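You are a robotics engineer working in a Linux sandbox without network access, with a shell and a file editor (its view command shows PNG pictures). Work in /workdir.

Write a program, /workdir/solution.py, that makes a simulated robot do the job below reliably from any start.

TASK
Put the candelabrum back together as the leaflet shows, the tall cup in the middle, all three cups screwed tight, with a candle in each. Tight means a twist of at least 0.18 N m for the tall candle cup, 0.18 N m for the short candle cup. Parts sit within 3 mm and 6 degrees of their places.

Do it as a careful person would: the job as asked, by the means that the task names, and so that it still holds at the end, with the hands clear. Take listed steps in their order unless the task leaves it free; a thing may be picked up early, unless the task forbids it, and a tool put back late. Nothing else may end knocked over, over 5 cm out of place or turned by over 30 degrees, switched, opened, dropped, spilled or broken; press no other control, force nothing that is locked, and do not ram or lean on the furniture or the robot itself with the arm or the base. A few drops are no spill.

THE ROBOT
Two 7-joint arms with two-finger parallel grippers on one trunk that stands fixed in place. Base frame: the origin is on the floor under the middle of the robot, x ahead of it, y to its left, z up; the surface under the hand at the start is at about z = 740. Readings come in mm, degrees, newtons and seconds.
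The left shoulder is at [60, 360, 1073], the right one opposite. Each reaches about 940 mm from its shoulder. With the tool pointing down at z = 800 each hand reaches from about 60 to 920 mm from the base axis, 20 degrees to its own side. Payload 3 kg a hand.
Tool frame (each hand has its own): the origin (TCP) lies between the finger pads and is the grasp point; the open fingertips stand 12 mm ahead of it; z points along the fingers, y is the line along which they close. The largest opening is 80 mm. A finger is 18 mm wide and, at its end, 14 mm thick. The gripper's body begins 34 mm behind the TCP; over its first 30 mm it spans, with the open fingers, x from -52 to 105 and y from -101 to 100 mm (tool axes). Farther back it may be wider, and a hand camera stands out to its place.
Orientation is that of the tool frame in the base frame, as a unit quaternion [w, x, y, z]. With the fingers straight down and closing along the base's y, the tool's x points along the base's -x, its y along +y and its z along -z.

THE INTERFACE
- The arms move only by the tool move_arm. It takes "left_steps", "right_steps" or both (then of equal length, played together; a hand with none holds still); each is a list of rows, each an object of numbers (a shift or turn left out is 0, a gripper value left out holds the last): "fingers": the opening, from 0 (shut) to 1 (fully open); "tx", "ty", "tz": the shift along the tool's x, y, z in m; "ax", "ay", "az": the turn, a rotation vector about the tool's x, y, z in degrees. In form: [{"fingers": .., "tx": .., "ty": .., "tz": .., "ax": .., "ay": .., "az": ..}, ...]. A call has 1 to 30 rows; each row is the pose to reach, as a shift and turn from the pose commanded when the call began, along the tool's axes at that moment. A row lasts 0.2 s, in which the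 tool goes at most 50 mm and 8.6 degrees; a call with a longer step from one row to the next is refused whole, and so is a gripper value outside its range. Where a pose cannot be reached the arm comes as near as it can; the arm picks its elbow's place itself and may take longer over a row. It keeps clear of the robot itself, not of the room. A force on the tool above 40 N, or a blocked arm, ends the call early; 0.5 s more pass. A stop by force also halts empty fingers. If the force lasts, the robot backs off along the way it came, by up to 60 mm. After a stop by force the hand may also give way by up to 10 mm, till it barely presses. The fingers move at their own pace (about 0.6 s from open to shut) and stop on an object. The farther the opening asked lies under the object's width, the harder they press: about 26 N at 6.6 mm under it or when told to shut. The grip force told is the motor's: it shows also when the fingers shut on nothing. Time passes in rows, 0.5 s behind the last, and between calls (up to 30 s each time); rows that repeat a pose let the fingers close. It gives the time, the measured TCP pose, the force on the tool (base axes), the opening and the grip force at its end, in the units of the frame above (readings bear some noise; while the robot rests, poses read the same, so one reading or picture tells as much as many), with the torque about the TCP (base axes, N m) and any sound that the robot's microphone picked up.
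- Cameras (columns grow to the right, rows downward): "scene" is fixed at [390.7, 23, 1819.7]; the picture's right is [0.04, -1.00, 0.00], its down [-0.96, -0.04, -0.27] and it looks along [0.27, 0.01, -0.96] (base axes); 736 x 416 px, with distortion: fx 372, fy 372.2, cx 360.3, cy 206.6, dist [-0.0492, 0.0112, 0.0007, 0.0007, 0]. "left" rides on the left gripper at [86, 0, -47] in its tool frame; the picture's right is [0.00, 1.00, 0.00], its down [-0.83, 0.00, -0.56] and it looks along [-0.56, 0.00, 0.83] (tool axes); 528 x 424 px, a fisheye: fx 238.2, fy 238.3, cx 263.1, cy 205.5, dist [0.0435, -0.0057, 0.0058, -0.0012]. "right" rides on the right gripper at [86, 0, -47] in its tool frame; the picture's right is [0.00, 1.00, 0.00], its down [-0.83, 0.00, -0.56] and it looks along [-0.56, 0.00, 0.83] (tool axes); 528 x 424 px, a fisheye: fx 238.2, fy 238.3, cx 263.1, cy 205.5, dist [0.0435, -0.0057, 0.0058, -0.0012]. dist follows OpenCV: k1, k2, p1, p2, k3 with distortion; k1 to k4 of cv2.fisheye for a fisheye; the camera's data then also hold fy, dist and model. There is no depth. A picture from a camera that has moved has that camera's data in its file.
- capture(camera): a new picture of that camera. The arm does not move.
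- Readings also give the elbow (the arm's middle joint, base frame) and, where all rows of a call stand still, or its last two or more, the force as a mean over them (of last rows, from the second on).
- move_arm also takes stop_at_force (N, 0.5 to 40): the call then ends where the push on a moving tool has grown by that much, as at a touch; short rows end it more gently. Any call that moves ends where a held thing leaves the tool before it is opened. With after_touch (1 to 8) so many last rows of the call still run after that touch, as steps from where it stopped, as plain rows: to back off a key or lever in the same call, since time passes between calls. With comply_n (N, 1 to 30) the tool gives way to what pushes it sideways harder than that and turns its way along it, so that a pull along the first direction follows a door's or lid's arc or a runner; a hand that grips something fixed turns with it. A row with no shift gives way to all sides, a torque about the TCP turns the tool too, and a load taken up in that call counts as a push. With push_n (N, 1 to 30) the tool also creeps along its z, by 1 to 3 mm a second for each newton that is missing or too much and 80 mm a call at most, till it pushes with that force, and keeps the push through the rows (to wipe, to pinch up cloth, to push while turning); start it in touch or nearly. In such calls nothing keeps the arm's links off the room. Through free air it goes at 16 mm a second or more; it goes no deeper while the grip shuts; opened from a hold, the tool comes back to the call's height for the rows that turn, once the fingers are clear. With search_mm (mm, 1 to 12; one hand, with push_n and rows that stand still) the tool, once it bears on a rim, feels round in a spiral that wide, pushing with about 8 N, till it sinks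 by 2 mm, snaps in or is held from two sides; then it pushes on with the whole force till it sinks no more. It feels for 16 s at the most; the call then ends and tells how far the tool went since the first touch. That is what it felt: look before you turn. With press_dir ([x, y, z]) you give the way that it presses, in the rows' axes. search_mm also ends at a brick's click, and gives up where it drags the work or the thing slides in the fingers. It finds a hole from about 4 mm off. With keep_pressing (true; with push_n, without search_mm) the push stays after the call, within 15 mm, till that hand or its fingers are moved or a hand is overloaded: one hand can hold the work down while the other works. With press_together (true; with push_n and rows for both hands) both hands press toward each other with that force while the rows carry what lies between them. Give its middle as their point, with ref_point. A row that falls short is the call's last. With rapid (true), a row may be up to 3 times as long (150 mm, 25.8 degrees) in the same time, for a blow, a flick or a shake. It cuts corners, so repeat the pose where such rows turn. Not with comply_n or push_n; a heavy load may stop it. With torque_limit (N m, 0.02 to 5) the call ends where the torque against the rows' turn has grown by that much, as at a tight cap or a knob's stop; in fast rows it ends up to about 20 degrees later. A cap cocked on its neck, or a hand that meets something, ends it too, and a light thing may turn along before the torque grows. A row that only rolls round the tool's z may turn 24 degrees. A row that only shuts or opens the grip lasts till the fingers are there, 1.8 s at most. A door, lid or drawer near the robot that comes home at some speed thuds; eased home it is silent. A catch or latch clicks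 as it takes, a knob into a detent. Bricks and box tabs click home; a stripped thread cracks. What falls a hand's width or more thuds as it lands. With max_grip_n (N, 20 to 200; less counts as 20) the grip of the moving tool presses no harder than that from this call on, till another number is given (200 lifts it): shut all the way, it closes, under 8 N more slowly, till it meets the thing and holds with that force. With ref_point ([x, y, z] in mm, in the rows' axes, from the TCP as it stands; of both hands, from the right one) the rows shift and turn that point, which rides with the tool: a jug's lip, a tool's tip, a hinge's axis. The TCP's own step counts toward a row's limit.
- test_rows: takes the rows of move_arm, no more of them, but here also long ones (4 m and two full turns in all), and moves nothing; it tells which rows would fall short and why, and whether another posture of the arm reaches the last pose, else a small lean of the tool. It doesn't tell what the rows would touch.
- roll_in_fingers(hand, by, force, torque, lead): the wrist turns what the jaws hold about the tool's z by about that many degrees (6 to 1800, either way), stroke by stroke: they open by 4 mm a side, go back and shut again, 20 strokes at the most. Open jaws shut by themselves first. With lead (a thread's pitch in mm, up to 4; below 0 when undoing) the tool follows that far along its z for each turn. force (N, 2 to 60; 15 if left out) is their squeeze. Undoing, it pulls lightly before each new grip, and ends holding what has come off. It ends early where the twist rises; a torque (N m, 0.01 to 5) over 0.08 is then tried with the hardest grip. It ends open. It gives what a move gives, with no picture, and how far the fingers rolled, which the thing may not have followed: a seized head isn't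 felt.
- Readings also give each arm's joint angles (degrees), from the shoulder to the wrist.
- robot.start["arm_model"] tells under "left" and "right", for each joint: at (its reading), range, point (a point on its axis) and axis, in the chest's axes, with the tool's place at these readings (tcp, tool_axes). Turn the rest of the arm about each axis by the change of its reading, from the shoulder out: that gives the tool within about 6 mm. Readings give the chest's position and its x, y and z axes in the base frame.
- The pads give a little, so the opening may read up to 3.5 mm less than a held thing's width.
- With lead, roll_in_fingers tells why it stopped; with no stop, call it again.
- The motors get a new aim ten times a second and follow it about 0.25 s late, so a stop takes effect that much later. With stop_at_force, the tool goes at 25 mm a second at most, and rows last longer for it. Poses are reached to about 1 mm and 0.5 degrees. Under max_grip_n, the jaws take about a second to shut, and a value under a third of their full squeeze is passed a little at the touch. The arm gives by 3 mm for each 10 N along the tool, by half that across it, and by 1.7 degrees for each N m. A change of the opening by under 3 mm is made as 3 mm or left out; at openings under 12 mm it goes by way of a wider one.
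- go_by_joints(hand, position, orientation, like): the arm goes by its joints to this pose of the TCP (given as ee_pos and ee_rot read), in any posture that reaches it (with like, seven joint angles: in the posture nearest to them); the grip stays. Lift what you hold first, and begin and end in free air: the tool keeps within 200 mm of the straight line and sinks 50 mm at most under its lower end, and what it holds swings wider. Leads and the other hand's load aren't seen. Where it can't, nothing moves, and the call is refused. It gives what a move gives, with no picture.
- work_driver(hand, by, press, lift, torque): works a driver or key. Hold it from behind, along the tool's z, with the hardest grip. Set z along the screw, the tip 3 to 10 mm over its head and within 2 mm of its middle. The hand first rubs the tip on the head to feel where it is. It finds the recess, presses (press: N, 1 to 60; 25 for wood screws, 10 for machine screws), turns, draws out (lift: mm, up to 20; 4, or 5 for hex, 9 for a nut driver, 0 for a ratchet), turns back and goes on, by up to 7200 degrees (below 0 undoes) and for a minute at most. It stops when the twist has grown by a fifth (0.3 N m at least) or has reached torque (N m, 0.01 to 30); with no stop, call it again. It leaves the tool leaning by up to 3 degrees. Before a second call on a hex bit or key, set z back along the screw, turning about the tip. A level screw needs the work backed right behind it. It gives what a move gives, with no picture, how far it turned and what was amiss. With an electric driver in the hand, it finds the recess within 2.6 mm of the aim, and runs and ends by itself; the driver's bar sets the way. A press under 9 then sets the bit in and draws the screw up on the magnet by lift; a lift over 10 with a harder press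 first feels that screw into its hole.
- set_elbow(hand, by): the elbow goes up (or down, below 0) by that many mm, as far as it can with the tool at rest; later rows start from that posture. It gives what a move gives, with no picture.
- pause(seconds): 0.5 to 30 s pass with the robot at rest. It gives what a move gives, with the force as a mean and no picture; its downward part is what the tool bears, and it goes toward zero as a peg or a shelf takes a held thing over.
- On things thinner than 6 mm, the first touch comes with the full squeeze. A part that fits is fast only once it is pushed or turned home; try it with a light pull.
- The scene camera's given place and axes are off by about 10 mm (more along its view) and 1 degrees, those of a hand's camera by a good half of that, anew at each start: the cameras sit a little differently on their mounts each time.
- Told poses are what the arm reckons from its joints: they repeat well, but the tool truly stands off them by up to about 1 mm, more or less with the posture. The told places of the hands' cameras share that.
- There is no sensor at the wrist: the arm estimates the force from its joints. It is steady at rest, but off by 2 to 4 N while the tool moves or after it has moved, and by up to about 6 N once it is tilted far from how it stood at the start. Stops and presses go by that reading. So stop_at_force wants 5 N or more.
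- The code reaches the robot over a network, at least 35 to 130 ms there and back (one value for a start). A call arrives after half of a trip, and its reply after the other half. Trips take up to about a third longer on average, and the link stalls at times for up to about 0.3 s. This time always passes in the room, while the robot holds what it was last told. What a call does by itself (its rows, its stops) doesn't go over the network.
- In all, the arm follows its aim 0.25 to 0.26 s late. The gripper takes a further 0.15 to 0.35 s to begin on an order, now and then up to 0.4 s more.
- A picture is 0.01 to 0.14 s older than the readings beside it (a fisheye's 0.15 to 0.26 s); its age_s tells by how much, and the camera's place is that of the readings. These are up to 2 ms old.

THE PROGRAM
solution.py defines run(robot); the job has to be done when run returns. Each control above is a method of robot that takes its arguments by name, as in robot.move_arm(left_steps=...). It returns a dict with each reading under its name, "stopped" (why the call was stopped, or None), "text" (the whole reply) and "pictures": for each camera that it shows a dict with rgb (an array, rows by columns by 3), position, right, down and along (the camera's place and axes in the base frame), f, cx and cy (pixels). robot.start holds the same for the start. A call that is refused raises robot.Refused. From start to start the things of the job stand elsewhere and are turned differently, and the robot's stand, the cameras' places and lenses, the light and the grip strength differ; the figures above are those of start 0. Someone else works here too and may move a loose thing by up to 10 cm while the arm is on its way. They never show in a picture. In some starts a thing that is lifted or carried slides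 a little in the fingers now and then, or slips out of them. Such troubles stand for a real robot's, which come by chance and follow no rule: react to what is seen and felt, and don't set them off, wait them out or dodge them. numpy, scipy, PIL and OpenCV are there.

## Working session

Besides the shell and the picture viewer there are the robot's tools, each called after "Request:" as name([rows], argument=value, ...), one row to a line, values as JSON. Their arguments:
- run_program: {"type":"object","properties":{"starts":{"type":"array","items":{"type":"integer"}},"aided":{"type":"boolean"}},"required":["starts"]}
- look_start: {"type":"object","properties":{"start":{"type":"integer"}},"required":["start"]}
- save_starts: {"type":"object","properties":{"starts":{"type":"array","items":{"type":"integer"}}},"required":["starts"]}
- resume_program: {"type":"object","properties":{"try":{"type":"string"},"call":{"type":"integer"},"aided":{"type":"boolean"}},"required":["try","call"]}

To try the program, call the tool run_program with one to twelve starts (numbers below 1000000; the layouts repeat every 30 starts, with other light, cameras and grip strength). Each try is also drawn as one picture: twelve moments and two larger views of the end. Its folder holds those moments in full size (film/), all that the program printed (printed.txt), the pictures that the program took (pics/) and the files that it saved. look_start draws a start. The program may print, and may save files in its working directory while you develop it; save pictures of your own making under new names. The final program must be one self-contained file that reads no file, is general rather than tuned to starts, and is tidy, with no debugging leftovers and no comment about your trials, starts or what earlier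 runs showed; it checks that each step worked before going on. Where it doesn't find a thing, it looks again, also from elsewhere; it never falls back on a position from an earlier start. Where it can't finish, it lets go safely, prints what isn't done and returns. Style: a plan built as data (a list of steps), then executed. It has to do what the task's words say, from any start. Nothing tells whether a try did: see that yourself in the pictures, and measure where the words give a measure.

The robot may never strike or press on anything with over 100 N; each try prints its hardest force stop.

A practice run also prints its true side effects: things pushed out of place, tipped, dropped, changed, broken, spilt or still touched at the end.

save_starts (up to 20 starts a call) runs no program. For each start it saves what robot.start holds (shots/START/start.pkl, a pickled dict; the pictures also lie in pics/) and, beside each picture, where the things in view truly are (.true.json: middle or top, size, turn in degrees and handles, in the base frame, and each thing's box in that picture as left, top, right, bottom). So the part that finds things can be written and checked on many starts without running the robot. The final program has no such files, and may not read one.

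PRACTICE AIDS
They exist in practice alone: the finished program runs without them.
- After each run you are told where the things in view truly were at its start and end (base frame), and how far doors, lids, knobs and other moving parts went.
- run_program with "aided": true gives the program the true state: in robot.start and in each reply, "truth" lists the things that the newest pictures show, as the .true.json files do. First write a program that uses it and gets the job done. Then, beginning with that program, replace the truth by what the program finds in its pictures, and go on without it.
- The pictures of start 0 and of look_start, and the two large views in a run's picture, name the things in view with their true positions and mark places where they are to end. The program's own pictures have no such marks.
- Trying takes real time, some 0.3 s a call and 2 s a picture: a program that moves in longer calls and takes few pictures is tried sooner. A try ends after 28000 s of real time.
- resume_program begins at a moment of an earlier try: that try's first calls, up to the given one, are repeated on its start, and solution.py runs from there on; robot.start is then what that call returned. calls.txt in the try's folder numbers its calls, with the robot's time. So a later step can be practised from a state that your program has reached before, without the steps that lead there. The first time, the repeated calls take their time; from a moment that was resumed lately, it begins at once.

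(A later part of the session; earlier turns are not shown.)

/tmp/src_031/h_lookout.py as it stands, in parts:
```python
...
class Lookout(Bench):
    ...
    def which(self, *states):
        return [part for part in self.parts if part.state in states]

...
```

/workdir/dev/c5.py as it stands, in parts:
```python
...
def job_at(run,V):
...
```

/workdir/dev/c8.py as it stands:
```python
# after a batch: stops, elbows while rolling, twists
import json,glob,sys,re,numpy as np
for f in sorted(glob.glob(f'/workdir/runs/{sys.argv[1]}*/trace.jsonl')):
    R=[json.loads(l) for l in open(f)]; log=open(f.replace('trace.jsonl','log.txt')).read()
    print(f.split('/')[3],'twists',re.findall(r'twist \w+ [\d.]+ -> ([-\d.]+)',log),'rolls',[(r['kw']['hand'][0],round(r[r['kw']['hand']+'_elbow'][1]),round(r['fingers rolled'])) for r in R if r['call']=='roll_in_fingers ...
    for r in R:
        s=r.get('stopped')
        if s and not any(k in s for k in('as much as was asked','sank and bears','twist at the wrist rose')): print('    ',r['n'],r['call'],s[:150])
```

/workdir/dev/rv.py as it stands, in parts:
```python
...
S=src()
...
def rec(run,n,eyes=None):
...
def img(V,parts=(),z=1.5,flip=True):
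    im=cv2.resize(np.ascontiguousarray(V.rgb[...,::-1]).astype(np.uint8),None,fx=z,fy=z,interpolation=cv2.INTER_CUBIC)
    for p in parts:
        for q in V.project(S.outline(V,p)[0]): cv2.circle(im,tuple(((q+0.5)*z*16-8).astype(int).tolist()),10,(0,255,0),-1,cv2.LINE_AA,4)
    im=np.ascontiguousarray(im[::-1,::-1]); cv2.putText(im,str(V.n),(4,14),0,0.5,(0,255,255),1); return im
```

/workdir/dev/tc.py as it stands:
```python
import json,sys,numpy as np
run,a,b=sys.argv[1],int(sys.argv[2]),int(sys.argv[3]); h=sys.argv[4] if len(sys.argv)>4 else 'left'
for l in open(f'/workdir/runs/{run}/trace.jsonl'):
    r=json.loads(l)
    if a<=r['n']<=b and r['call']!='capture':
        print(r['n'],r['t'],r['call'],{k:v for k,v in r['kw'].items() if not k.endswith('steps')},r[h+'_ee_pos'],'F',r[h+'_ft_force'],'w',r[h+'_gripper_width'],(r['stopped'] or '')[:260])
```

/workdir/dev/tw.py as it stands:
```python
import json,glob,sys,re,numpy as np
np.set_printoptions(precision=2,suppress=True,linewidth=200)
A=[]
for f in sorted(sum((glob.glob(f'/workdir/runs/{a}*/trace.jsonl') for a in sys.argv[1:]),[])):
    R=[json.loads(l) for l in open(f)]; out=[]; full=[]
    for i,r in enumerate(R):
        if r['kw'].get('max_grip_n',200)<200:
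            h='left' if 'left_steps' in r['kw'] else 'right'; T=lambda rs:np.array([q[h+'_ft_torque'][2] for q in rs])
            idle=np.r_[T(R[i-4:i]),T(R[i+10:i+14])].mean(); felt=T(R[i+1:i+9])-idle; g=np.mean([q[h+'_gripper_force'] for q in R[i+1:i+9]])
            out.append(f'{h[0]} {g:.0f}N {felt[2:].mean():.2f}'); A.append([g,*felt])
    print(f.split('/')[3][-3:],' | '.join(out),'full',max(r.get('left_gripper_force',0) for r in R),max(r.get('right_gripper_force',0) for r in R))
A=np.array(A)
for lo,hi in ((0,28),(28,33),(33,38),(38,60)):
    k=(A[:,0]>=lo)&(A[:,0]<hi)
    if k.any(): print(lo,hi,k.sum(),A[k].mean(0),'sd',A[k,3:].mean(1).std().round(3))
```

Request:
run_program(starts=[188,204,196,207,189,184,200,193,185,195,206,201])

```text
start 188: the program ran to its end; ended at 1172 s after 480 calls; force stops 1, the hardest at 40 N; side effects: none; picture: runs/031_start188/film.png
truly, at the start (base frame, mm): marble base middle [649.0, 138.0, 829.0], turned -91.0 degrees; bell foot middle [765.0, 460.0, 750.0], turned -85.0 degrees; fluted stem middle [663.0, 409.0, 760.0], turned -24.0 degrees; ruby glass ball middle [779.0, 375.0, 754.0], turned -105.0 degrees; beaded collar middle [445.0, 285.0, 745.0], turned 167.0 degrees; cross arm middle [732.0, 301.0, 753.0], turned -11.0 degrees; spool neck middle [571.0, 275.0, 749.0], turned 42.0 degrees; drip pan middle [472.0, 108.0, 745.0], turned -60.0 degrees; dinner candle middle [751.0, 74.0, 773.0], turned -136.0 degrees; drip pan middle [859.0, 118.0, 745.0], turned -128.0 degrees; dinner candle middle [540.0, 0.0, 773.0], turned -120.0 degrees; drip pan middle [453.0, -190.0, 745.0], turned -51.0 degrees; dinner candle middle [869.0, -158.0, 773.0], turned 92.0 degrees; tall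 candle cup middle [701.0, 9.0, 755.0], turned -3.0 degrees; short candle cup middle [779.0, 148.0, 758.0], turned -154.0 degrees; short candle cup middle [602.0, -117.0, 758.0], turned 140.0 degrees
truly, at the end (base frame, mm): marble base middle [667.0, 199.0, 829.0], turned -96.0 degrees; bell foot middle [667.0, 198.0, 785.0], turned -86.0 degrees; fluted stem middle [667.0, 199.0, 815.0], turned -25.0 degrees; ruby glass ball middle [668.0, 199.0, 849.0], turned -106.0 degrees; beaded collar middle [667.0, 198.0, 868.0], turned 164.0 degrees; cross arm middle [667.0, 199.0, 886.0], turned 74.0 degrees; spool neck middle [667.0, 199.0, 894.0], turned 100.0 degrees; drip pan middle [668.0, 199.0, 908.0], turned -62.0 degrees; dinner candle middle [643.0, 117.0, 939.0], turned -137.0 degrees; drip pan middle [644.0, 118.0, 890.0], turned -54.0 degrees; dinner candle middle [691.0, 281.0, 939.0], turned -120.0 degrees; drip pan middle [691.0, 281.0, 890.0], turned -173.0 degrees; dinner candle middle [668.0, 198.0, 966.0], turned 91.0 degrees; tall candle cup middle [667.0, 199.0, 929.0], turned 3.0 degrees; short candle cup middle [691.0, 281.0, 907.0], turned -175.0 degrees; short candle cup middle [644.0, 118.0, 907.0], turned 133.0 degrees
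Trying again: the marble base isn't where it was.
Trying again: the marble base doesn't look as expected.
Trying again: the short candle cup slipped out of the fingers.
The candelabrum is put together.
calls 480 t 1172.2 real 2610

start 204: the program ran to its end; ended at 1178 s after 526 calls; force stops 0; side effects: none; picture: runs/031_start204/film.png
truly, at the start (base frame, mm): marble base middle [721.0, 166.0, 829.0], turned -102.0 degrees; bell foot middle [570.0, 273.0, 750.0], turned -38.0 degrees; fluted stem middle [513.0, 513.0, 760.0], turned 21.0 degrees; ruby glass ball middle [571.0, 417.0, 754.0], turned -39.0 degrees; beaded collar middle [608.0, 498.0, 745.0], turned 44.0 degrees; cross arm middle [777.0, 435.0, 753.0], turned -88.0 degrees; spool neck middle [394.0, 236.0, 749.0], turned -47.0 degrees; drip pan middle [594.0, 37.0, 745.0], turned 96.0 degrees; dinner candle middle [593.0, 117.0, 773.0], turned 176.0 degrees; drip pan middle [423.0, -58.0, 745.0], turned -126.0 degrees; dinner candle middle [603.0, -21.0, 773.0], turned 14.0 degrees; drip pan middle [487.0, -159.0, 745.0], turned 10.0 degrees; dinner candle middle [655.0, 48.0, 773.0], turned 173.0 degrees; tall candle cup middle [456.0, 148.0, 755.0], turned 177.0 degrees; short candle cup middle [453.0, 224.0, 758.0], turned -173.0 degrees; short candle cup middle [562.0, -99.0, 758.0], turned -9.0 degrees
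truly, at the end (base frame, mm): marble base middle [720.0, 165.0, 829.0], turned -103.0 degrees; bell foot middle [719.0, 165.0, 785.0], turned -40.0 degrees; fluted stem middle [720.0, 165.0, 815.0], turned 18.0 degrees; ruby glass ball middle [719.0, 165.0, 849.0], turned -42.0 degrees; beaded collar middle [720.0, 164.0, 868.0], turned 41.0 degrees; cross arm middle [719.0, 165.0, 886.0], turned -93.0 degrees; spool neck middle [720.0, 165.0, 894.0], turned 11.0 degrees; drip pan middle [720.0, 165.0, 908.0], turned 94.0 degrees; dinner candle middle [724.0, 249.0, 939.0], turned 172.0 degrees; drip pan middle [714.0, 80.0, 890.0], turned -114.0 degrees; dinner candle middle [720.0, 164.0, 966.0], turned 12.0 degrees; drip pan middle [724.0, 249.0, 890.0], turned -98.0 degrees; dinner candle middle [715.0, 79.0, 939.0], turned 169.0 degrees; tall candle cup middle [720.0, 165.0, 929.0], turned 70.0 degrees; short candle cup middle [724.0, 250.0, 907.0], turned 164.0 degrees; short candle cup middle [715.0, 80.0, 907.0], turned -27.0 degrees
Trying again: the tall candle cup slipped out of the fingers.
Trying again: the tall candle cup doesn't look as expected.
Trying again: the tall candle cup slipped out of the fingers.
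The candelabrum is put together.
calls 526 t 1177.7 real 2743

start 196: the program ran to its end; ended at 1058 s after 454 calls; force stops 0; side effects: none; picture: runs/031_start196/film.png
truly, at the start (base frame, mm): marble base middle [698.0, 183.0, 829.0], turned -4.0 degrees; bell foot middle [476.0, 55.0, 750.0], turned -157.0 degrees; fluted stem middle [676.0, 320.0, 760.0], turned 153.0 degrees; ruby glass ball middle [567.0, 488.0, 754.0], turned 110.0 degrees; beaded collar middle [537.0, 235.0, 745.0], turned 137.0 degrees; cross arm middle [795.0, 442.0, 753.0], turned -5.0 degrees; spool neck middle [581.0, 382.0, 749.0], turned -76.0 degrees; drip pan middle [475.0, 157.0, 745.0], turned -142.0 degrees; dinner candle middle [590.0, 215.0, 773.0], turned 78.0 degrees; drip pan middle [738.0, 60.0, 745.0], turned 159.0 degrees; dinner candle middle [555.0, -190.0, 773.0], turned 82.0 degrees; drip pan middle [484.0, -73.0, 745.0], turned 51.0 degrees; dinner candle middle [685.0, -194.0, 773.0], turned 163.0 degrees; tall candle cup middle [666.0, 8.0, 755.0], turned 15.0 degrees; short candle cup middle [670.0, -89.0, 758.0], turned -94.0 degrees; short candle cup middle [618.0, -59.0, 758.0], turned 53.0 degrees
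truly, at the end (base frame, mm): marble base middle [694.0, 172.0, 829.0], turned -6.0 degrees; bell foot middle [694.0, 172.0, 785.0], turned -159.0 degrees; fluted stem middle [694.0, 172.0, 815.0], turned 149.0 degrees; ruby glass ball middle [694.0, 172.0, 849.0], turned 108.0 degrees; beaded collar middle [694.0, 172.0, 868.0], turned 135.0 degrees; cross arm middle [694.0, 171.0, 886.0], turned -107.0 degrees; spool neck middle [694.0, 172.0, 894.0], turned -108.0 degrees; drip pan middle [668.0, 90.0, 890.0], turned -99.0 degrees; dinner candle middle [669.0, 91.0, 939.0], turned 76.0 degrees; drip pan middle [694.0, 172.0, 908.0], turned -128.0 degrees; dinner candle middle [693.0, 172.0, 966.0], turned 80.0 degrees; drip pan middle [719.0, 252.0, 890.0], turned -71.0 degrees; dinner candle middle [719.0, 253.0, 939.0], turned 159.0 degrees; tall candle cup middle [694.0, 172.0, 929.0], turned 173.0 degrees; short candle cup middle [669.0, 90.0, 907.0], turned -137.0 degrees; short candle cup middle [719.0, 253.0, 907.0], turned 28.0 degrees
Trying again: the fluted stem isn't where it was.
Trying again: the fluted stem isn't where it was.
Trying again: the tall candle cup slipped out of the fingers.
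Trying again: the candle isn't where it was.
Trying again: the candle isn't where it was.
Trying again: the candle isn't where it was.
Trying again: the marble base isn't where it was.
The candelabrum is put together.
calls 454 t 1057.6 real 2393

start 207: the program ran to its end; ended at 992 s after 437 calls; force stops 0; side effects: none; picture: runs/031_start207/film.png
truly, at the start (base frame, mm): marble base middle [392.0, 208.0, 829.0], turned 6.0 degrees; bell foot middle [773.0, 170.0, 750.0], turned -92.0 degrees; fluted stem middle [626.0, 54.0, 760.0], turned 177.0 degrees; ruby glass ball middle [544.0, 419.0, 754.0], turned -52.0 degrees; beaded collar middle [738.0, 321.0, 745.0], turned -124.0 degrees; cross arm middle [643.0, 399.0, 753.0], turned -95.0 degrees; spool neck middle [571.0, 558.0, 749.0], turned 16.0 degrees; drip pan middle [524.0, 76.0, 745.0], turned -143.0 degrees; dinner candle middle [707.0, 139.0, 773.0], turned -21.0 degrees; drip pan middle [571.0, -146.0, 745.0], turned 12.0 degrees; dinner candle middle [567.0, 274.0, 773.0], turned -170.0 degrees; drip pan middle [644.0, -54.0, 745.0], turned 117.0 degrees; dinner candle middle [877.0, -40.0, 773.0], turned 154.0 degrees; tall candle cup middle [662.0, 123.0, 755.0], turned 92.0 degrees; short candle cup middle [719.0, 238.0, 758.0], turned 113.0 degrees; short candle cup middle [570.0, -37.0, 758.0], turned 130.0 degrees
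truly, at the end (base frame, mm): marble base middle [392.0, 207.0, 829.0], turned 5.0 degrees; bell foot middle [392.0, 207.0, 785.0], turned -102.0 degrees; fluted stem middle [391.0, 207.0, 815.0], turned 142.0 degrees; ruby glass ball middle [392.0, 207.0, 849.0], turned -63.0 degrees; beaded collar middle [391.0, 207.0, 868.0], turned -131.0 degrees; cross arm middle [392.0, 207.0, 886.0], turned -118.0 degrees; drip pan middle [391.0, 207.0, 908.0], turned -155.0 degrees; dinner candle middle [431.0, 282.0, 939.0], turned -18.0 degrees; drip pan middle [432.0, 283.0, 890.0], turned -121.0 degrees; dinner candle middle [353.0, 132.0, 939.0], turned -167.0 degrees; drip pan middle [352.0, 132.0, 890.0], turned -166.0 degrees; dinner candle middle [391.0, 206.0, 966.0], turned 111.0 degrees; tall candle cup middle [392.0, 207.0, 929.0], turned -42.0 degrees; short candle cup middle [352.0, 132.0, 907.0], turned 96.0 degrees; short candle cup middle [432.0, 282.0, 907.0], turned 110.0 degrees; dial bridge middle [610.0, -510.0, 830.0], turned -90.0 degrees
Trying again: the drip pan isn't where it was.
The candelabrum is put together.
calls 437 t 992.4 real 2325

start 189: the program ran to its end; ended at 980 s after 413 calls; force stops 1, the hardest at 40 N; side effects: none; picture: runs/031_start189/film.png
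truly, at the start (base frame, mm): marble base middle [455.0, 275.0, 829.0], turned 23.0 degrees; bell foot middle [768.0, 39.0, 750.0], turned 98.0 degrees; fluted stem middle [596.0, 350.0, 760.0], turned 120.0 degrees; ruby glass ball middle [501.0, 409.0, 754.0], turned -165.0 degrees; beaded collar middle [682.0, 6.0, 745.0], turned 170.0 degrees; cross arm middle [770.0, 426.0, 753.0], turned -80.0 degrees; spool neck middle [467.0, 475.0, 749.0], turned -38.0 degrees; drip pan middle [677.0, 133.0, 745.0], turned -47.0 degrees; dinner candle middle [589.0, 249.0, 773.0], turned 19.0 degrees; drip pan middle [433.0, 80.0, 745.0], turned 81.0 degrees; dinner candle middle [536.0, 43.0, 773.0], turned 178.0 degrees; drip pan middle [577.0, -152.0, 745.0], turned -117.0 degrees; dinner candle middle [786.0, -219.0, 773.0], turned -135.0 degrees; tall candle cup middle [707.0, 269.0, 755.0], turned -86.0 degrees; short candle cup middle [542.0, 130.0, 758.0], turned -102.0 degrees; short candle cup middle [649.0, -68.0, 758.0], turned 165.0 degrees
truly, at the end (base frame, mm): marble base middle [455.0, 276.0, 829.0], turned 23.0 degrees; bell foot middle [455.0, 276.0, 785.0], turned 104.0 degrees; fluted stem middle [455.0, 275.0, 815.0], turned 123.0 degrees; ruby glass ball middle [455.0, 276.0, 849.0], turned -162.0 degrees; beaded collar middle [455.0, 276.0, 868.0], turned 172.0 degrees; cross arm middle [456.0, 276.0, 886.0], turned -103.0 degrees; spool neck middle [456.0, 276.0, 894.0], turned -36.0 degrees; drip pan middle [436.0, 194.0, 890.0], turned 91.0 degrees; dinner candle middle [436.0, 193.0, 939.0], turned 21.0 degrees; drip pan middle [456.0, 276.0, 908.0], turned 98.0 degrees; dinner candle middle [474.0, 358.0, 939.0], turned -180.0 degrees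; drip pan middle [474.0, 358.0, 890.0], turned 124.0 degrees; dinner candle middle [455.0, 276.0, 966.0], turned -103.0 degrees; tall candle cup middle [455.0, 276.0, 929.0], turned -140.0 degrees; short candle cup middle [475.0, 359.0, 907.0], turned -120.0 degrees; short candle cup middle [437.0, 193.0, 907.0], turned 149.0 degrees
The candelabrum is put together.
calls 413 t 979.5 real 2279

start 184: the program ran to its end; ended at 1042 s after 417 calls; force stops 0; side effects: none; picture: runs/031_start184/film.png
truly, at the start (base frame, mm): marble base middle [643.0, 221.0, 829.0], turned 0.0 degrees; bell foot middle [478.0, 168.0, 750.0], turned -35.0 degrees; fluted stem middle [397.0, 498.0, 760.0], turned 118.0 degrees; ruby glass ball middle [665.0, 472.0, 754.0], turned -6.0 degrees; beaded collar middle [520.0, 323.0, 745.0], turned 133.0 degrees; cross arm middle [779.0, 405.0, 753.0], turned 95.0 degrees; spool neck middle [702.0, 394.0, 749.0], turned 116.0 degrees; drip pan middle [703.0, 73.0, 745.0], turned 158.0 degrees; dinner candle middle [757.0, -13.0, 773.0], turned 132.0 degrees; drip pan middle [512.0, -213.0, 745.0], turned 157.0 degrees; dinner candle middle [785.0, -80.0, 773.0], turned -20.0 degrees; drip pan middle [509.0, 29.0, 745.0], turned -69.0 degrees; dinner candle middle [867.0, -144.0, 773.0], turned -92.0 degrees; tall candle cup middle [558.0, 105.0, 755.0], turned -126.0 degrees; short candle cup middle [544.0, -88.0, 758.0], turned -78.0 degrees; short candle cup middle [624.0, -109.0, 758.0], turned -4.0 degrees
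truly, at the end (base frame, mm): marble base middle [642.0, 220.0, 829.0], turned 0.0 degrees; bell foot middle [642.0, 220.0, 785.0], turned -34.0 degrees; fluted stem middle [643.0, 221.0, 815.0], turned 119.0 degrees; ruby glass ball middle [642.0, 221.0, 849.0], turned -4.0 degrees; beaded collar middle [642.0, 221.0, 868.0], turned 134.0 degrees; cross arm middle [643.0, 221.0, 886.0], turned 76.0 degrees; spool neck middle [642.0, 220.0, 894.0], turned 116.0 degrees; drip pan middle [642.0, 220.0, 908.0], turned -126.0 degrees; dinner candle middle [622.0, 139.0, 939.0], turned 133.0 degrees; drip pan middle [663.0, 304.0, 890.0], turned 37.0 degrees; dinner candle middle [664.0, 303.0, 939.0], turned -19.0 degrees; drip pan middle [621.0, 139.0, 890.0], turned 97.0 degrees; dinner candle middle [643.0, 220.0, 966.0], turned -76.0 degrees; tall candle cup middle [642.0, 220.0, 929.0], turned -167.0 degrees; short candle cup middle [664.0, 303.0, 907.0], turned -103.0 degrees; short candle cup middle [622.0, 138.0, 907.0], turned -29.0 degrees
Trying again: the drip pan isn't where it was.
Trying again: the cross arm has turned.
Trying again: the cross arm has turned.
The candelabrum is put together.
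calls 417 t 1041.7 real 2418

start 200: the program ran to its end; ended at 1036 s after 447 calls; force stops 0; side effects: none; picture: runs/031_start200/film.png
truly, at the start (base frame, mm): marble base middle [640.0, 350.0, 829.0], turned 50.0 degrees; bell foot middle [765.0, 167.0, 750.0], turned 129.0 degrees; fluted stem middle [507.0, 448.0, 760.0], turned -113.0 degrees; ruby glass ball middle [707.0, 620.0, 754.0], turned -65.0 degrees; beaded collar middle [452.0, 539.0, 745.0], turned 66.0 degrees; cross arm middle [814.0, 499.0, 753.0], turned -170.0 degrees; spool neck middle [497.0, 328.0, 749.0], turned -132.0 degrees; drip pan middle [466.0, 232.0, 745.0], turned 103.0 degrees; dinner candle middle [402.0, 263.0, 773.0], turned 37.0 degrees; drip pan middle [503.0, -129.0, 745.0], turned 62.0 degrees; dinner candle middle [587.0, -142.0, 773.0], turned 73.0 degrees; drip pan middle [402.0, 67.0, 745.0], turned -129.0 degrees; dinner candle middle [898.0, -76.0, 773.0], turned 35.0 degrees; tall candle cup middle [620.0, 111.0, 755.0], turned 170.0 degrees; short candle cup middle [597.0, 17.0, 758.0], turned -38.0 degrees; short candle cup middle [632.0, -67.0, 758.0], turned -73.0 degrees
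truly, at the end (base frame, mm): marble base middle [640.0, 350.0, 829.0], turned 50.0 degrees; bell foot middle [640.0, 349.0, 785.0], turned 129.0 degrees; fluted stem middle [640.0, 350.0, 815.0], turned -113.0 degrees; ruby glass ball middle [640.0, 350.0, 849.0], turned -67.0 degrees; beaded collar middle [640.0, 349.0, 868.0], turned 65.0 degrees; cross arm middle [640.0, 349.0, 886.0], turned 90.0 degrees; spool neck middle [640.0, 350.0, 894.0], turned 167.0 degrees; drip pan middle [640.0, 350.0, 908.0], turned 103.0 degrees; dinner candle middle [640.0, 265.0, 939.0], turned 37.0 degrees; drip pan middle [640.0, 434.0, 890.0], turned -29.0 degrees; dinner candle middle [641.0, 434.0, 939.0], turned 71.0 degrees; drip pan middle [640.0, 265.0, 890.0], turned -69.0 degrees; dinner candle middle [641.0, 349.0, 966.0], turned 20.0 degrees; tall candle cup middle [640.0, 350.0, 929.0], turned 62.0 degrees; short candle cup middle [641.0, 434.0, 907.0], turned -56.0 degrees; short candle cup middle [640.0, 264.0, 907.0], turned -90.0 degrees
The candelabrum is put together.
calls 447 t 1036.1 real 2353

start 193: the program ran to its end; ended at 932 s after 393 calls; force stops 0; side effects: none; picture: runs/031_start193/film.png
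truly, at the start (base frame, mm): marble base middle [584.0, 214.0, 829.0], turned 88.0 degrees; bell foot middle [383.0, 138.0, 750.0], turned -3.0 degrees; fluted stem middle [586.0, 461.0, 760.0], turned -135.0 degrees; ruby glass ball middle [561.0, 368.0, 754.0], turned -150.0 degrees; beaded collar middle [494.0, 376.0, 745.0], turned 37.0 degrees; cross arm middle [777.0, 299.0, 753.0], turned -69.0 degrees; spool neck middle [446.0, 240.0, 749.0], turned -150.0 degrees; drip pan middle [413.0, -9.0, 745.0], turned 103.0 degrees; dinner candle middle [894.0, -29.0, 773.0], turned 18.0 degrees; drip pan middle [622.0, -64.0, 745.0], turned 50.0 degrees; dinner candle middle [669.0, -157.0, 773.0], turned -71.0 degrees; drip pan middle [519.0, -74.0, 745.0], turned -3.0 degrees; dinner candle middle [846.0, -236.0, 773.0], turned 130.0 degrees; tall candle cup middle [598.0, 25.0, 755.0], turned -175.0 degrees; short candle cup middle [746.0, 77.0, 758.0], turned -38.0 degrees; short candle cup middle [646.0, -234.0, 758.0], turned -104.0 degrees
truly, at the end (base frame, mm): marble base middle [581.0, 216.0, 829.0], turned 85.0 degrees; bell foot middle [581.0, 217.0, 785.0], turned -8.0 degrees; fluted stem middle [581.0, 217.0, 815.0], turned -143.0 degrees; ruby glass ball middle [582.0, 217.0, 849.0], turned -155.0 degrees; beaded collar middle [581.0, 217.0, 868.0], turned 32.0 degrees; cross arm middle [581.0, 217.0, 886.0], turned -110.0 degrees; drip pan middle [581.0, 217.0, 908.0], turned 98.0 degrees; dinner candle middle [582.0, 217.0, 966.0], turned 3.0 degrees; drip pan middle [553.0, 137.0, 890.0], turned -163.0 degrees; dinner candle middle [553.0, 137.0, 939.0], turned -76.0 degrees; drip pan middle [610.0, 297.0, 890.0], turned -129.0 degrees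; dinner candle middle [610.0, 297.0, 939.0], turned 128.0 degrees; tall candle cup middle [581.0, 216.0, 929.0], turned 135.0 degrees; short candle cup middle [610.0, 297.0, 907.0], turned -63.0 degrees; short candle cup middle [553.0, 137.0, 907.0], turned -128.0 degrees; knurled nut middle [610.0, -522.0, 832.0], turned -90.0 degrees
The candelabrum is put together.
calls 393 t 932.1 real 2297

start 185: the program ran to its end; ended at 1003 s after 436 calls; force stops 0; side effects: none; picture: runs/031_start185/film.png
truly, at the start (base frame, mm): marble base middle [583.0, 273.0, 829.0], turned -168.0 degrees; bell foot middle [687.0, 533.0, 750.0], turned 160.0 degrees; fluted stem middle [564.0, 571.0, 760.0], turned -22.0 degrees; ruby glass ball middle [561.0, 415.0, 754.0], turned 53.0 degrees; beaded collar middle [443.0, 436.0, 745.0], turned -35.0 degrees; cross arm middle [756.0, 372.0, 753.0], turned -119.0 degrees; spool neck middle [439.0, 525.0, 749.0], turned -170.0 degrees; drip pan middle [525.0, -66.0, 745.0], turned -114.0 degrees; dinner candle middle [576.0, 140.0, 773.0], turned -23.0 degrees; drip pan middle [852.0, 14.0, 745.0], turned 128.0 degrees; dinner candle middle [659.0, -29.0, 773.0], turned 126.0 degrees; drip pan middle [750.0, 224.0, 745.0], turned -94.0 degrees; dinner candle middle [787.0, -120.0, 773.0], turned 130.0 degrees; tall candle cup middle [493.0, 22.0, 755.0], turned -43.0 degrees; short candle cup middle [493.0, 141.0, 758.0], turned -152.0 degrees; short candle cup middle [670.0, -117.0, 758.0], turned 138.0 degrees
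truly, at the end (base frame, mm): marble base middle [583.0, 273.0, 829.0], turned -168.0 degrees; bell foot middle [584.0, 274.0, 785.0], turned 151.0 degrees; fluted stem middle [583.0, 273.0, 815.0], turned -25.0 degrees; ruby glass ball middle [583.0, 273.0, 849.0], turned 42.0 degrees; beaded collar middle [583.0, 273.0, 868.0], turned -43.0 degrees; cross arm middle [583.0, 273.0, 886.0], turned -114.0 degrees; drip pan middle [548.0, 196.0, 890.0], turned 26.0 degrees; dinner candle middle [548.0, 196.0, 939.0], turned -17.0 degrees; drip pan middle [617.0, 351.0, 890.0], turned 113.0 degrees; dinner candle middle [618.0, 351.0, 939.0], turned 130.0 degrees; drip pan middle [583.0, 273.0, 908.0], turned -89.0 degrees; dinner candle middle [583.0, 274.0, 966.0], turned -164.0 degrees; tall candle cup middle [583.0, 273.0, 929.0], turned -159.0 degrees; short candle cup middle [618.0, 351.0, 907.0], turned 132.0 degrees; short candle cup middle [548.0, 196.0, 907.0], turned 91.0 degrees; dial bridge middle [610.0, -510.0, 830.0], turned -90.0 degrees
Trying again: the drip pan slipped out of the fingers.
Trying again: the drip pan isn't where it was.
Trying again: the drip pan isn't where it was.
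The candelabrum is put together.
calls 436 t 1003.4 real 2399

start 195: the program ran to its end; ended at 964 s after 403 calls; force stops 0; side effects: none; picture: runs/031_start195/film.png
truly, at the start (base frame, mm): marble base middle [790.0, 165.0, 829.0], turned 102.0 degrees; bell foot middle [502.0, 256.0, 750.0], turned -129.0 degrees; fluted stem middle [689.0, 487.0, 760.0], turned 67.0 degrees; ruby glass ball middle [496.0, 373.0, 754.0], turned 91.0 degrees; beaded collar middle [615.0, 72.0, 745.0], turned -152.0 degrees; cross arm middle [802.0, 401.0, 753.0], turned -111.0 degrees; spool neck middle [628.0, 424.0, 749.0], turned -142.0 degrees; drip pan middle [658.0, 274.0, 745.0], turned -49.0 degrees; dinner candle middle [456.0, 129.0, 773.0], turned 18.0 degrees; drip pan middle [502.0, -62.0, 745.0], turned -119.0 degrees; dinner candle middle [774.0, 34.0, 773.0], turned -78.0 degrees; drip pan middle [712.0, -9.0, 745.0], turned -104.0 degrees; dinner candle middle [683.0, -233.0, 773.0], turned 90.0 degrees; tall candle cup middle [652.0, 162.0, 755.0], turned -154.0 degrees; short candle cup middle [608.0, -22.0, 758.0], turned -104.0 degrees; short candle cup middle [692.0, -85.0, 758.0], turned -111.0 degrees
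truly, at the end (base frame, mm): marble base middle [790.0, 164.0, 829.0], turned 101.0 degrees; bell foot middle [790.0, 164.0, 785.0], turned -129.0 degrees; fluted stem middle [790.0, 164.0, 815.0], turned 65.0 degrees; ruby glass ball middle [789.0, 165.0, 849.0], turned 90.0 degrees; beaded collar middle [790.0, 165.0, 868.0], turned -153.0 degrees; cross arm middle [790.0, 164.0, 886.0], turned -122.0 degrees; drip pan middle [789.0, 165.0, 908.0], turned 9.0 degrees; dinner candle middle [835.0, 237.0, 939.0], turned 15.0 degrees; drip pan middle [835.0, 237.0, 890.0], turned 119.0 degrees; dinner candle middle [746.0, 92.0, 939.0], turned -78.0 degrees; drip pan middle [745.0, 92.0, 890.0], turned -90.0 degrees; dinner candle middle [790.0, 165.0, 966.0], turned 89.0 degrees; tall candle cup middle [790.0, 164.0, 929.0], turned -62.0 degrees; short candle cup middle [835.0, 237.0, 907.0], turned -123.0 degrees; short candle cup middle [745.0, 92.0, 907.0], turned -130.0 degrees; knurled nut middle [660.0, -522.0, 832.0], turned -90.0 degrees
The candelabrum is put together.
calls 403 t 964.1 real 2268

start 206: the program ran to its end; ended at 1036 s after 419 calls; force stops 0; side effects: none; picture: runs/031_start206/film.png
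truly, at the start (base frame, mm): marble base middle [602.0, 358.0, 829.0], turned 60.0 degrees; bell foot middle [880.0, 382.0, 750.0], turned -167.0 degrees; fluted stem middle [799.0, 358.0, 760.0], turned 8.0 degrees; ruby glass ball middle [682.0, 176.0, 754.0], turned -174.0 degrees; beaded collar middle [655.0, 42.0, 745.0], turned 106.0 degrees; cross arm middle [838.0, 474.0, 753.0], turned 176.0 degrees; spool neck middle [800.0, 215.0, 749.0], turned 49.0 degrees; drip pan middle [562.0, 2.0, 745.0], turned 108.0 degrees; dinner candle middle [729.0, -71.0, 773.0], turned 66.0 degrees; drip pan middle [733.0, -7.0, 745.0], turned 153.0 degrees; dinner candle middle [767.0, 175.0, 773.0], turned 94.0 degrees; drip pan middle [557.0, -150.0, 745.0], turned 10.0 degrees; dinner candle middle [780.0, -129.0, 773.0], turned 44.0 degrees; tall candle cup middle [871.0, 138.0, 755.0], turned 171.0 degrees; short candle cup middle [729.0, 94.0, 758.0], turned -164.0 degrees; short candle cup middle [640.0, -259.0, 758.0], turned 20.0 degrees
truly, at the end (base frame, mm): marble base middle [602.0, 358.0, 829.0], turned 60.0 degrees; bell foot middle [602.0, 358.0, 785.0], turned -166.0 degrees; fluted stem middle [602.0, 357.0, 815.0], turned 6.0 degrees; ruby glass ball middle [602.0, 357.0, 849.0], turned -176.0 degrees; beaded collar middle [602.0, 358.0, 868.0], turned 105.0 degrees; cross arm middle [602.0, 358.0, 886.0], turned -92.0 degrees; drip pan middle [602.0, 357.0, 908.0], turned 106.0 degrees; dinner candle middle [605.0, 442.0, 939.0], turned 64.0 degrees; drip pan middle [600.0, 273.0, 890.0], turned -75.0 degrees; dinner candle middle [600.0, 273.0, 939.0], turned 93.0 degrees; drip pan middle [604.0, 443.0, 890.0], turned -113.0 degrees; dinner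 candle middle [602.0, 358.0, 966.0], turned 117.0 degrees; tall candle cup middle [602.0, 358.0, 929.0], turned -50.0 degrees; short candle cup middle [605.0, 443.0, 907.0], turned 170.0 degrees; short candle cup middle [600.0, 273.0, 907.0], turned 72.0 degrees; knurled nut middle [710.0, -522.0, 832.0], turned -90.0 degrees
Trying again: the drip pan isn't where it was.
The candelabrum is put together.
calls 419 t 1036.3 real 2316

start 201: the program ran to its end; ended at 1148 s after 455 calls; force stops 0; side effects: none; picture: runs/031_start201/film.png
truly, at the start (base frame, mm): marble base middle [653.0, 171.0, 829.0], turned 171.0 degrees; bell foot middle [497.0, 413.0, 750.0], turned 64.0 degrees; fluted stem middle [783.0, 521.0, 760.0], turned 10.0 degrees; ruby glass ball middle [356.0, 448.0, 754.0], turned 67.0 degrees; beaded collar middle [846.0, 192.0, 745.0], turned -56.0 degrees; cross arm middle [743.0, 354.0, 753.0], turned -49.0 degrees; spool neck middle [609.0, 394.0, 749.0], turned -40.0 degrees; drip pan middle [377.0, 107.0, 745.0], turned 25.0 degrees; dinner candle middle [880.0, 60.0, 773.0], turned -157.0 degrees; drip pan middle [521.0, 177.0, 745.0], turned -89.0 degrees; dinner candle middle [661.0, 42.0, 773.0], turned -6.0 degrees; drip pan middle [498.0, 55.0, 745.0], turned 165.0 degrees; dinner candle middle [912.0, -82.0, 773.0], turned -165.0 degrees; tall candle cup middle [773.0, 115.0, 755.0], turned 176.0 degrees; short candle cup middle [711.0, 11.0, 758.0], turned 153.0 degrees; short candle cup middle [704.0, -82.0, 758.0], turned -6.0 degrees
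truly, at the end (base frame, mm): marble base middle [655.0, 177.0, 829.0], turned 166.0 degrees; bell foot middle [654.0, 177.0, 785.0], turned 54.0 degrees; fluted stem middle [654.0, 177.0, 815.0], turned 1.0 degrees; ruby glass ball middle [654.0, 178.0, 849.0], turned 59.0 degrees; beaded collar middle [655.0, 177.0, 868.0], turned -65.0 degrees; cross arm middle [654.0, 177.0, 886.0], turned 20.0 degrees; spool neck middle [654.0, 177.0, 894.0], turned -34.0 degrees; drip pan middle [734.0, 207.0, 890.0], turned -105.0 degrees; dinner candle middle [734.0, 207.0, 939.0], turned -114.0 degrees; drip pan middle [654.0, 177.0, 908.0], turned -68.0 degrees; dinner candle middle [575.0, 148.0, 939.0], turned -17.0 degrees; drip pan middle [574.0, 148.0, 890.0], turned -114.0 degrees; dinner candle middle [654.0, 177.0, 966.0], turned 153.0 degrees; tall candle cup middle [655.0, 177.0, 929.0], turned 169.0 degrees; short candle cup middle [734.0, 207.0, 907.0], turned 150.0 degrees; short candle cup middle [574.0, 148.0, 907.0], turned -19.0 degrees
Trying again: the marble base isn't where it was.
The candelabrum is put together.
calls 455 t 1147.8 real 2591
```

```bash
cd /workdir; python dev/c8.py 031 | grep -v "left the tool" | sed 's/rolls.*//' | cut -c1-120; cat > dev/L.sh <<'EOF'
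grep -v "follow_swing view -> 0.00\|hold changed" /workdir/runs/$1/log.txt | grep -B$3 -A$4 "$2" | cut -c1-140
EOF
bash dev/L.sh 031_start188 "marble base isn't\|marble base doesn't" 3 3; echo; bash dev/L.sh 031_start196 "candle isn't\|base isn't" 4 2; echo;  bash dev/L.sh 031_start184 "has turned" 4 1; echo; bash dev/L.sh 031_start201 "base isn't" 8 0
```

```text
031_start184 twists ['0.39', '0.54', '0.44'] 
031_start185 twists ['0.43', '0.44', '0.44'] 
031_start188 twists ['0.27', '0.19', '0.25'] 
     264 move_arm stopped in row 4 (left hand): the force on the tool passed its limit at 40 N (the readings are from af
031_start189 twists ['0.33', '0.36', '0.33'] 
     48 move_arm stopped in row 3 (left hand): the force on the tool passed its limit at 40 N (the readings are from aft
031_start193 twists ['0.39', '0.29', '0.28'] 
031_start195 twists ['0.28', '0.32', '0.28'] 
031_start196 twists ['0.38', '0.36', '0.55'] 
031_start200 twists ['0.27', '0.17', '0.32', '0.19'] 
031_start201 twists ['0.45', '0.32', '0.29'] 
031_start204 twists ['0.24', '0.26', '0.17', '0.08', '0.21'] 
031_start206 twists ['0.46', '0.38', '0.47'] 
031_start207 twists ['0.42', '0.36', '0.31'] 
[28 t=52] move_base
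[28 t=52] pick left marble base@[650.2, 138.1, 740.0] [650.2, 138.1, 891.0, 0.0, 0.0]
[30 t=81]    put lost marble base@[650.2, 138.1, 740.0] -> marble base@[660.3, 171.6, 740.0] [0. 0. 1.]
[30 t=81]   !! pick Upset the marble base isn't where it was
[30 t=81]   !! move_base Upset the marble base isn't where it was
[31 t=83] move_base
[31 t=83] pick left marble base@[660.3, 171.6, 740.0] [660.3, 171.6, 891.0, 0.0, 0.0]
[35 t=90]   !! pick Upset the marble base doesn't look as expected
[35 t=90]   !! move_base Upset the marble base doesn't look as expected
[38 t=94]    put lost marble base@[660.3, 171.6, 740.0] -> marble base@[668.5, 200.0, 740.0] [0. 0. 1.]
[38 t=94] pick left bell foot@[766.4, 460.8, 740.0] [766.4, 460.8, 753.5, 45.0, 0.0]
[42 t=103]    put loose bell foot@[766.4, 460.8, 740.0] -> bell foot@[765.2, 461.9, 740.0] [0. 0. 1.]

[345 t=798]    is_seated short candle cup@[670.9, 100.9, 892.5] view -> False
[347 t=800]    is_seated short candle cup@[670.9, 100.9, 892.5] view -> True
[347 t=800] tighten tighten the short candle cup (side)
[351 t=807]    follow_swing view -> 2.50
[351 t=807]   !! tighten Upset the candle isn't where it was
[354 t=814]    put lost candle@[590.7, 215.6, 740.0] -> candle@[590.4, 215.2, 740.0] [0. 0. 1.]
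[354 t=814] tighten tighten the short candle cup (side)
[358 t=822]   !! tighten Upset the candle isn't where it was
[361 t=829]    put lost candle@[590.4, 215.2, 740.0] -> candle@[590.4, 215.3, 740.0] [0. 0. 1.]
[361 t=829] tighten tighten the short candle cup (side)
[365 t=836]   !! tighten Upset the candle isn't where it was
[368 t=843]    put lost candle@[590.4, 215.3, 740.0] -> candle@[590.3, 215.4, 740.0] [0. 0. 1.]
[368 t=843] tighten tighten the short candle cup (side)
[372 t=850]    put loose marble base@[697.5, 181.6, 740.0] -> marble base@[693.9, 172.0, 740.0] [0. 0. 1.]
[372 t=850]   !! find_post Upset the marble base isn't where it was
[372 t=850]   !! tighten Upset the marble base isn't where it was
[373 t=852] tighten tighten the short candle cup (side)
[377 t=855]    find_post view 1 -> [670.2, 90.7, 928.5]

[177 t=415]    lower [456.8, 255.0, 774.7, -120.0, -61.6] 5 -> 7.08
[178 t=416]    lower [456.8, 255.0, 774.7, -120.0, -61.6] 5 -> 7.08
[180 t=419] pick left tall candle cup@[460.1, 259.8, 740.0] [460.1, 259.8, 782.0, -120.0, 0.0]
[182 t=422]    follow_swing view -> -12.50
[182 t=422]   !! pick Upset the cross arm has turned
[183 t=424] pick left tall candle cup@[460.1, 259.8, 740.0] [460.1, 259.8, 782.0, -120.0, 0.0]
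[189 t=432]    lower [460.4, 259.8, 782.0, -120.0, 0.0] 10 -> 0.30
[190 t=433] mount left put the tall candle cup (middle) [643.1, 221.9, 961.3, -115.9, -0.2]
[192 t=438]    follow_swing view -> 12.00
[192 t=438]   !! mount Upset the cross arm has turned
[192 t=438] mount left put the tall candle cup (middle) [643.1, 221.9, 961.3, -118.9, -0.2]

[421 t=1089]    lower [907.2, -82.4, 792.4, 180.0, -47.0] 10 -> 0.89
[422 t=1090] put_down right
[430 t=1103]    lower [557.2, -38.0, 790.8, 150.0, -47.2] 5 -> 2.70
[432 t=1105] pick left candle@[560.0, -38.9, 740.0] [560.0, -38.9, 794.0, 0.0, 0.0]
[443 t=1128]    lower [560.8, -38.2, 794.0, 0.0, 0.0] 10 -> -0.50
[444 t=1129] mount left put the candle (middle) [653.7, 171.0, 1005.0, -7.4, -0.2]
[446 t=1134]    follow_swing view -> -5.00
[446 t=1134]    put loose marble base@[653.4, 171.0, 740.0] -> marble base@[654.2, 177.5, 740.0] [0. 0. 1.]
[446 t=1134]   !! find_post Upset the marble base isn't where it was
[446 t=1134]   !! mount Upset the marble base isn't where it was
```

```bash
cd /workdir && python dev/tc.py 031_start188 258 268 | cut -c1-200| sed "s/'press_dir.*]}/}/"; bash dev/L.sh 031_start188 "^\[26[0-9] " 3 1;  echo; bash dev/L.sh 031_start196 "^\[3[34][0-9] " 0 0; python dev/tc.py 031_start196 339 344 | cut -c1-200| sed "s/'press_dir.*]}/}/"; python dev/tw.py 031; cat > /tmp/v.py <<'EOF'
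from c5 import *
ims=[]
for run,n in (('031_start184',182),('031_start196',351),('031_start196',345),('031_start188',30)):
    V=rec(run,n); J,h=job_at(run,V)
    ims.append(img(V,[p for p in J.which('fitted') if p.kind in (S.ARM,S.SHORT_CUP)]+J.which('loose')+([V.load] if V.load else []),z=1.3))
cv2.imwrite('out/a.png',np.vstack([np.hstack(ims[:2]),np.hstack(ims[2:])]))
EOF
/tmp/py /tmp/v.py
```

```text
259 652.1 move_arm {} [540.3, 380.9, 954.2] F [0.0, 0.0, -1.0] w 63.2 
261 654.0 move_arm {} [540.3, 380.5, 793.4] F [-0.5, -0.4, -1.1] w 63.2 
263 655.7 move_arm {} [540.9, 380.5, 778.3] F [0.9, -1.2, 0.8] w 63.2 
264 657.6 move_arm {'stop_at_force': 10} [540.9, 380.5, 752.9] F [0.2, -1.3, -0.4] w 63.2 stopped in row 4 (left hand): the force on the tool passed its limit at 40 N (the readings are from after the 
265 659.3 move_arm {} [540.8, 380.6, 752.8] F [0.6, -1.0, -0.5] w 46.8 
266 664.6 move_arm {} [658.5, 127.3, 952.7] F [0.9, -0.8, 0.5] w 46.8 
268 666.7 move_arm {} [644.8, 117.0, 919.6] F [0.8, -0.1, -0.2] w 46.8 
[255 t=645]    twist left 45.70 -> 0.27
[258 t=648]    is_seated tall candle cup@[669.2, 199.5, 906.8] view -> True
[258 t=648] pick left drip pan@[540.1, 380.4, 740.0] [540.1, 380.4, 753.5, 30.0, 0.0]
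[264 t=658]    lower [541.1, 380.6, 753.5, 30.0, 0.0] 10 -> -0.60
[265 t=659] mount left put the drip pan (side) [647.4, 117.2, 912.9, 45.2, -0.1]
[267 t=665]    find_post view 1 -> [645.6, 117.9, 900.0]
[269 t=669]    lower [645.8, 117.5, 896.9, 45.2, -0.1] 6 -> 0.90
[272 t=671]    is_seated drip pan@[645.6, 117.9, 885.0] view -> True

[330 t=764]    is_seated short candle cup@[721.5, 263.2, 888.7] view -> True
[330 t=764] pick left short candle cup@[670.8, -88.7, 740.0] [670.8, -88.7, 777.0, -45.0, 0.0]
[334 t=770]    put loose short candle cup@[670.8, -88.7, 740.0] -> short candle cup@[669.5, -86.9, 740.0] [0. 0. 1.]
[336 t=774]    lower [669.5, -86.9, 777.0, -45.0, 0.0] 10 -> -0.20
[337 t=775] mount left put the short candle cup (side) [673.7, 99.8, 936.8, -61.4, 0.1]
[339 t=779]    find_post view 1 -> [674.8, 101.3, 900.0]
[341 t=783]    lower [675.0, 101.0, 928.3, -61.4, 0.1] 6 -> 7.20
[345 t=798]    follow_swing view -> -2.50
[345 t=798]    is_seated short candle cup@[670.9, 100.9, 892.5] view -> False
[347 t=800]    is_seated short candle cup@[670.9, 100.9, 892.5] view -> True
[347 t=800] tighten tighten the short candle cup (side)
340 781.5 move_arm {} [675.3, 101.7, 943.0] F [-0.8, -2.7, -0.1] w 29.0 
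341 783.0 move_arm {'stop_at_force': 6} [675.5, 100.5, 935.5] F [-1.5, -2.0, -1.5] w 29.0 stopped in row 5 (left hand): the force on the tool changed by as much as was asked; the commanded pose now li
342 794.9 move_arm {'push_n': 6, 'search_mm': 3, } [669.2, 92.7, 928.9] F [-5.5, -3.5, -1.3] w 29.0 stopped in row 3 (left hand): it sank and bears again, or
343 796.3 move_arm {} [669.1, 92.6, 928.9] F [-1.9, -1.5, -1.2] w 45.0 
344 797.5 move_arm {} [676.4, 102.1, 977.1] F [-0.9, -2.4, 0.4] w 45.0 
184 l 44N 0.39 | l 44N 0.54 | l 42N 0.44 full 44.7 44.9
185 l 38N 0.43 | l 38N 0.44 | l 38N 0.44 full 38.7 38.2
188 l 28N 0.27 | l 28N 0.19 | l 28N 0.25 full 29.0 28.2
189 l 25N 0.33 | l 26N 0.36 | l 26N 0.33 full 26.7 26.5
193 l 28N 0.39 | l 29N 0.29 | r 29N 0.28 full 29.7 29.9
195 l 26N 0.28 | l 26N 0.32 | l 26N 0.28 full 26.7 26.5
196 l 41N 0.38 | l 41N 0.36 | l 41N 0.55 full 41.7 41.4
200 l 26N 0.27 | l 26N 0.17 | l 26N 0.32 | l 25N 0.19 full 26.6 26.3
201 l 35N 0.45 | l 35N 0.32 | l 35N 0.29 full 35.7 35.5
204 l 22N 0.24 | l 22N 0.26 | l 22N 0.17 | l 22N 0.08 | l 22N 0.21 full 22.8 0.3
206 l 40N 0.46 | l 40N 0.38 | l 40N 0.47 full 40.8 40.2
207 l 30N 0.42 | l 30N 0.36 | l 29N 0.31 full 30.6 30.6
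0 28 16 [24.78  0.26  0.29  0.28  0.21  0.25  0.28  0.26  0.24] sd 0.072
28 33 8 [28.87  0.31  0.24  0.3   0.35  0.33  0.29  0.29  0.3 ] sd 0.07
33 38 5 [36.1   0.42  0.42  0.39  0.37  0.41  0.43  0.38  0.34] sd 0.068
38 60 10 [41.17  0.37  0.4   0.47  0.5   0.47  0.41  0.36  0.44] sd 0.062
```

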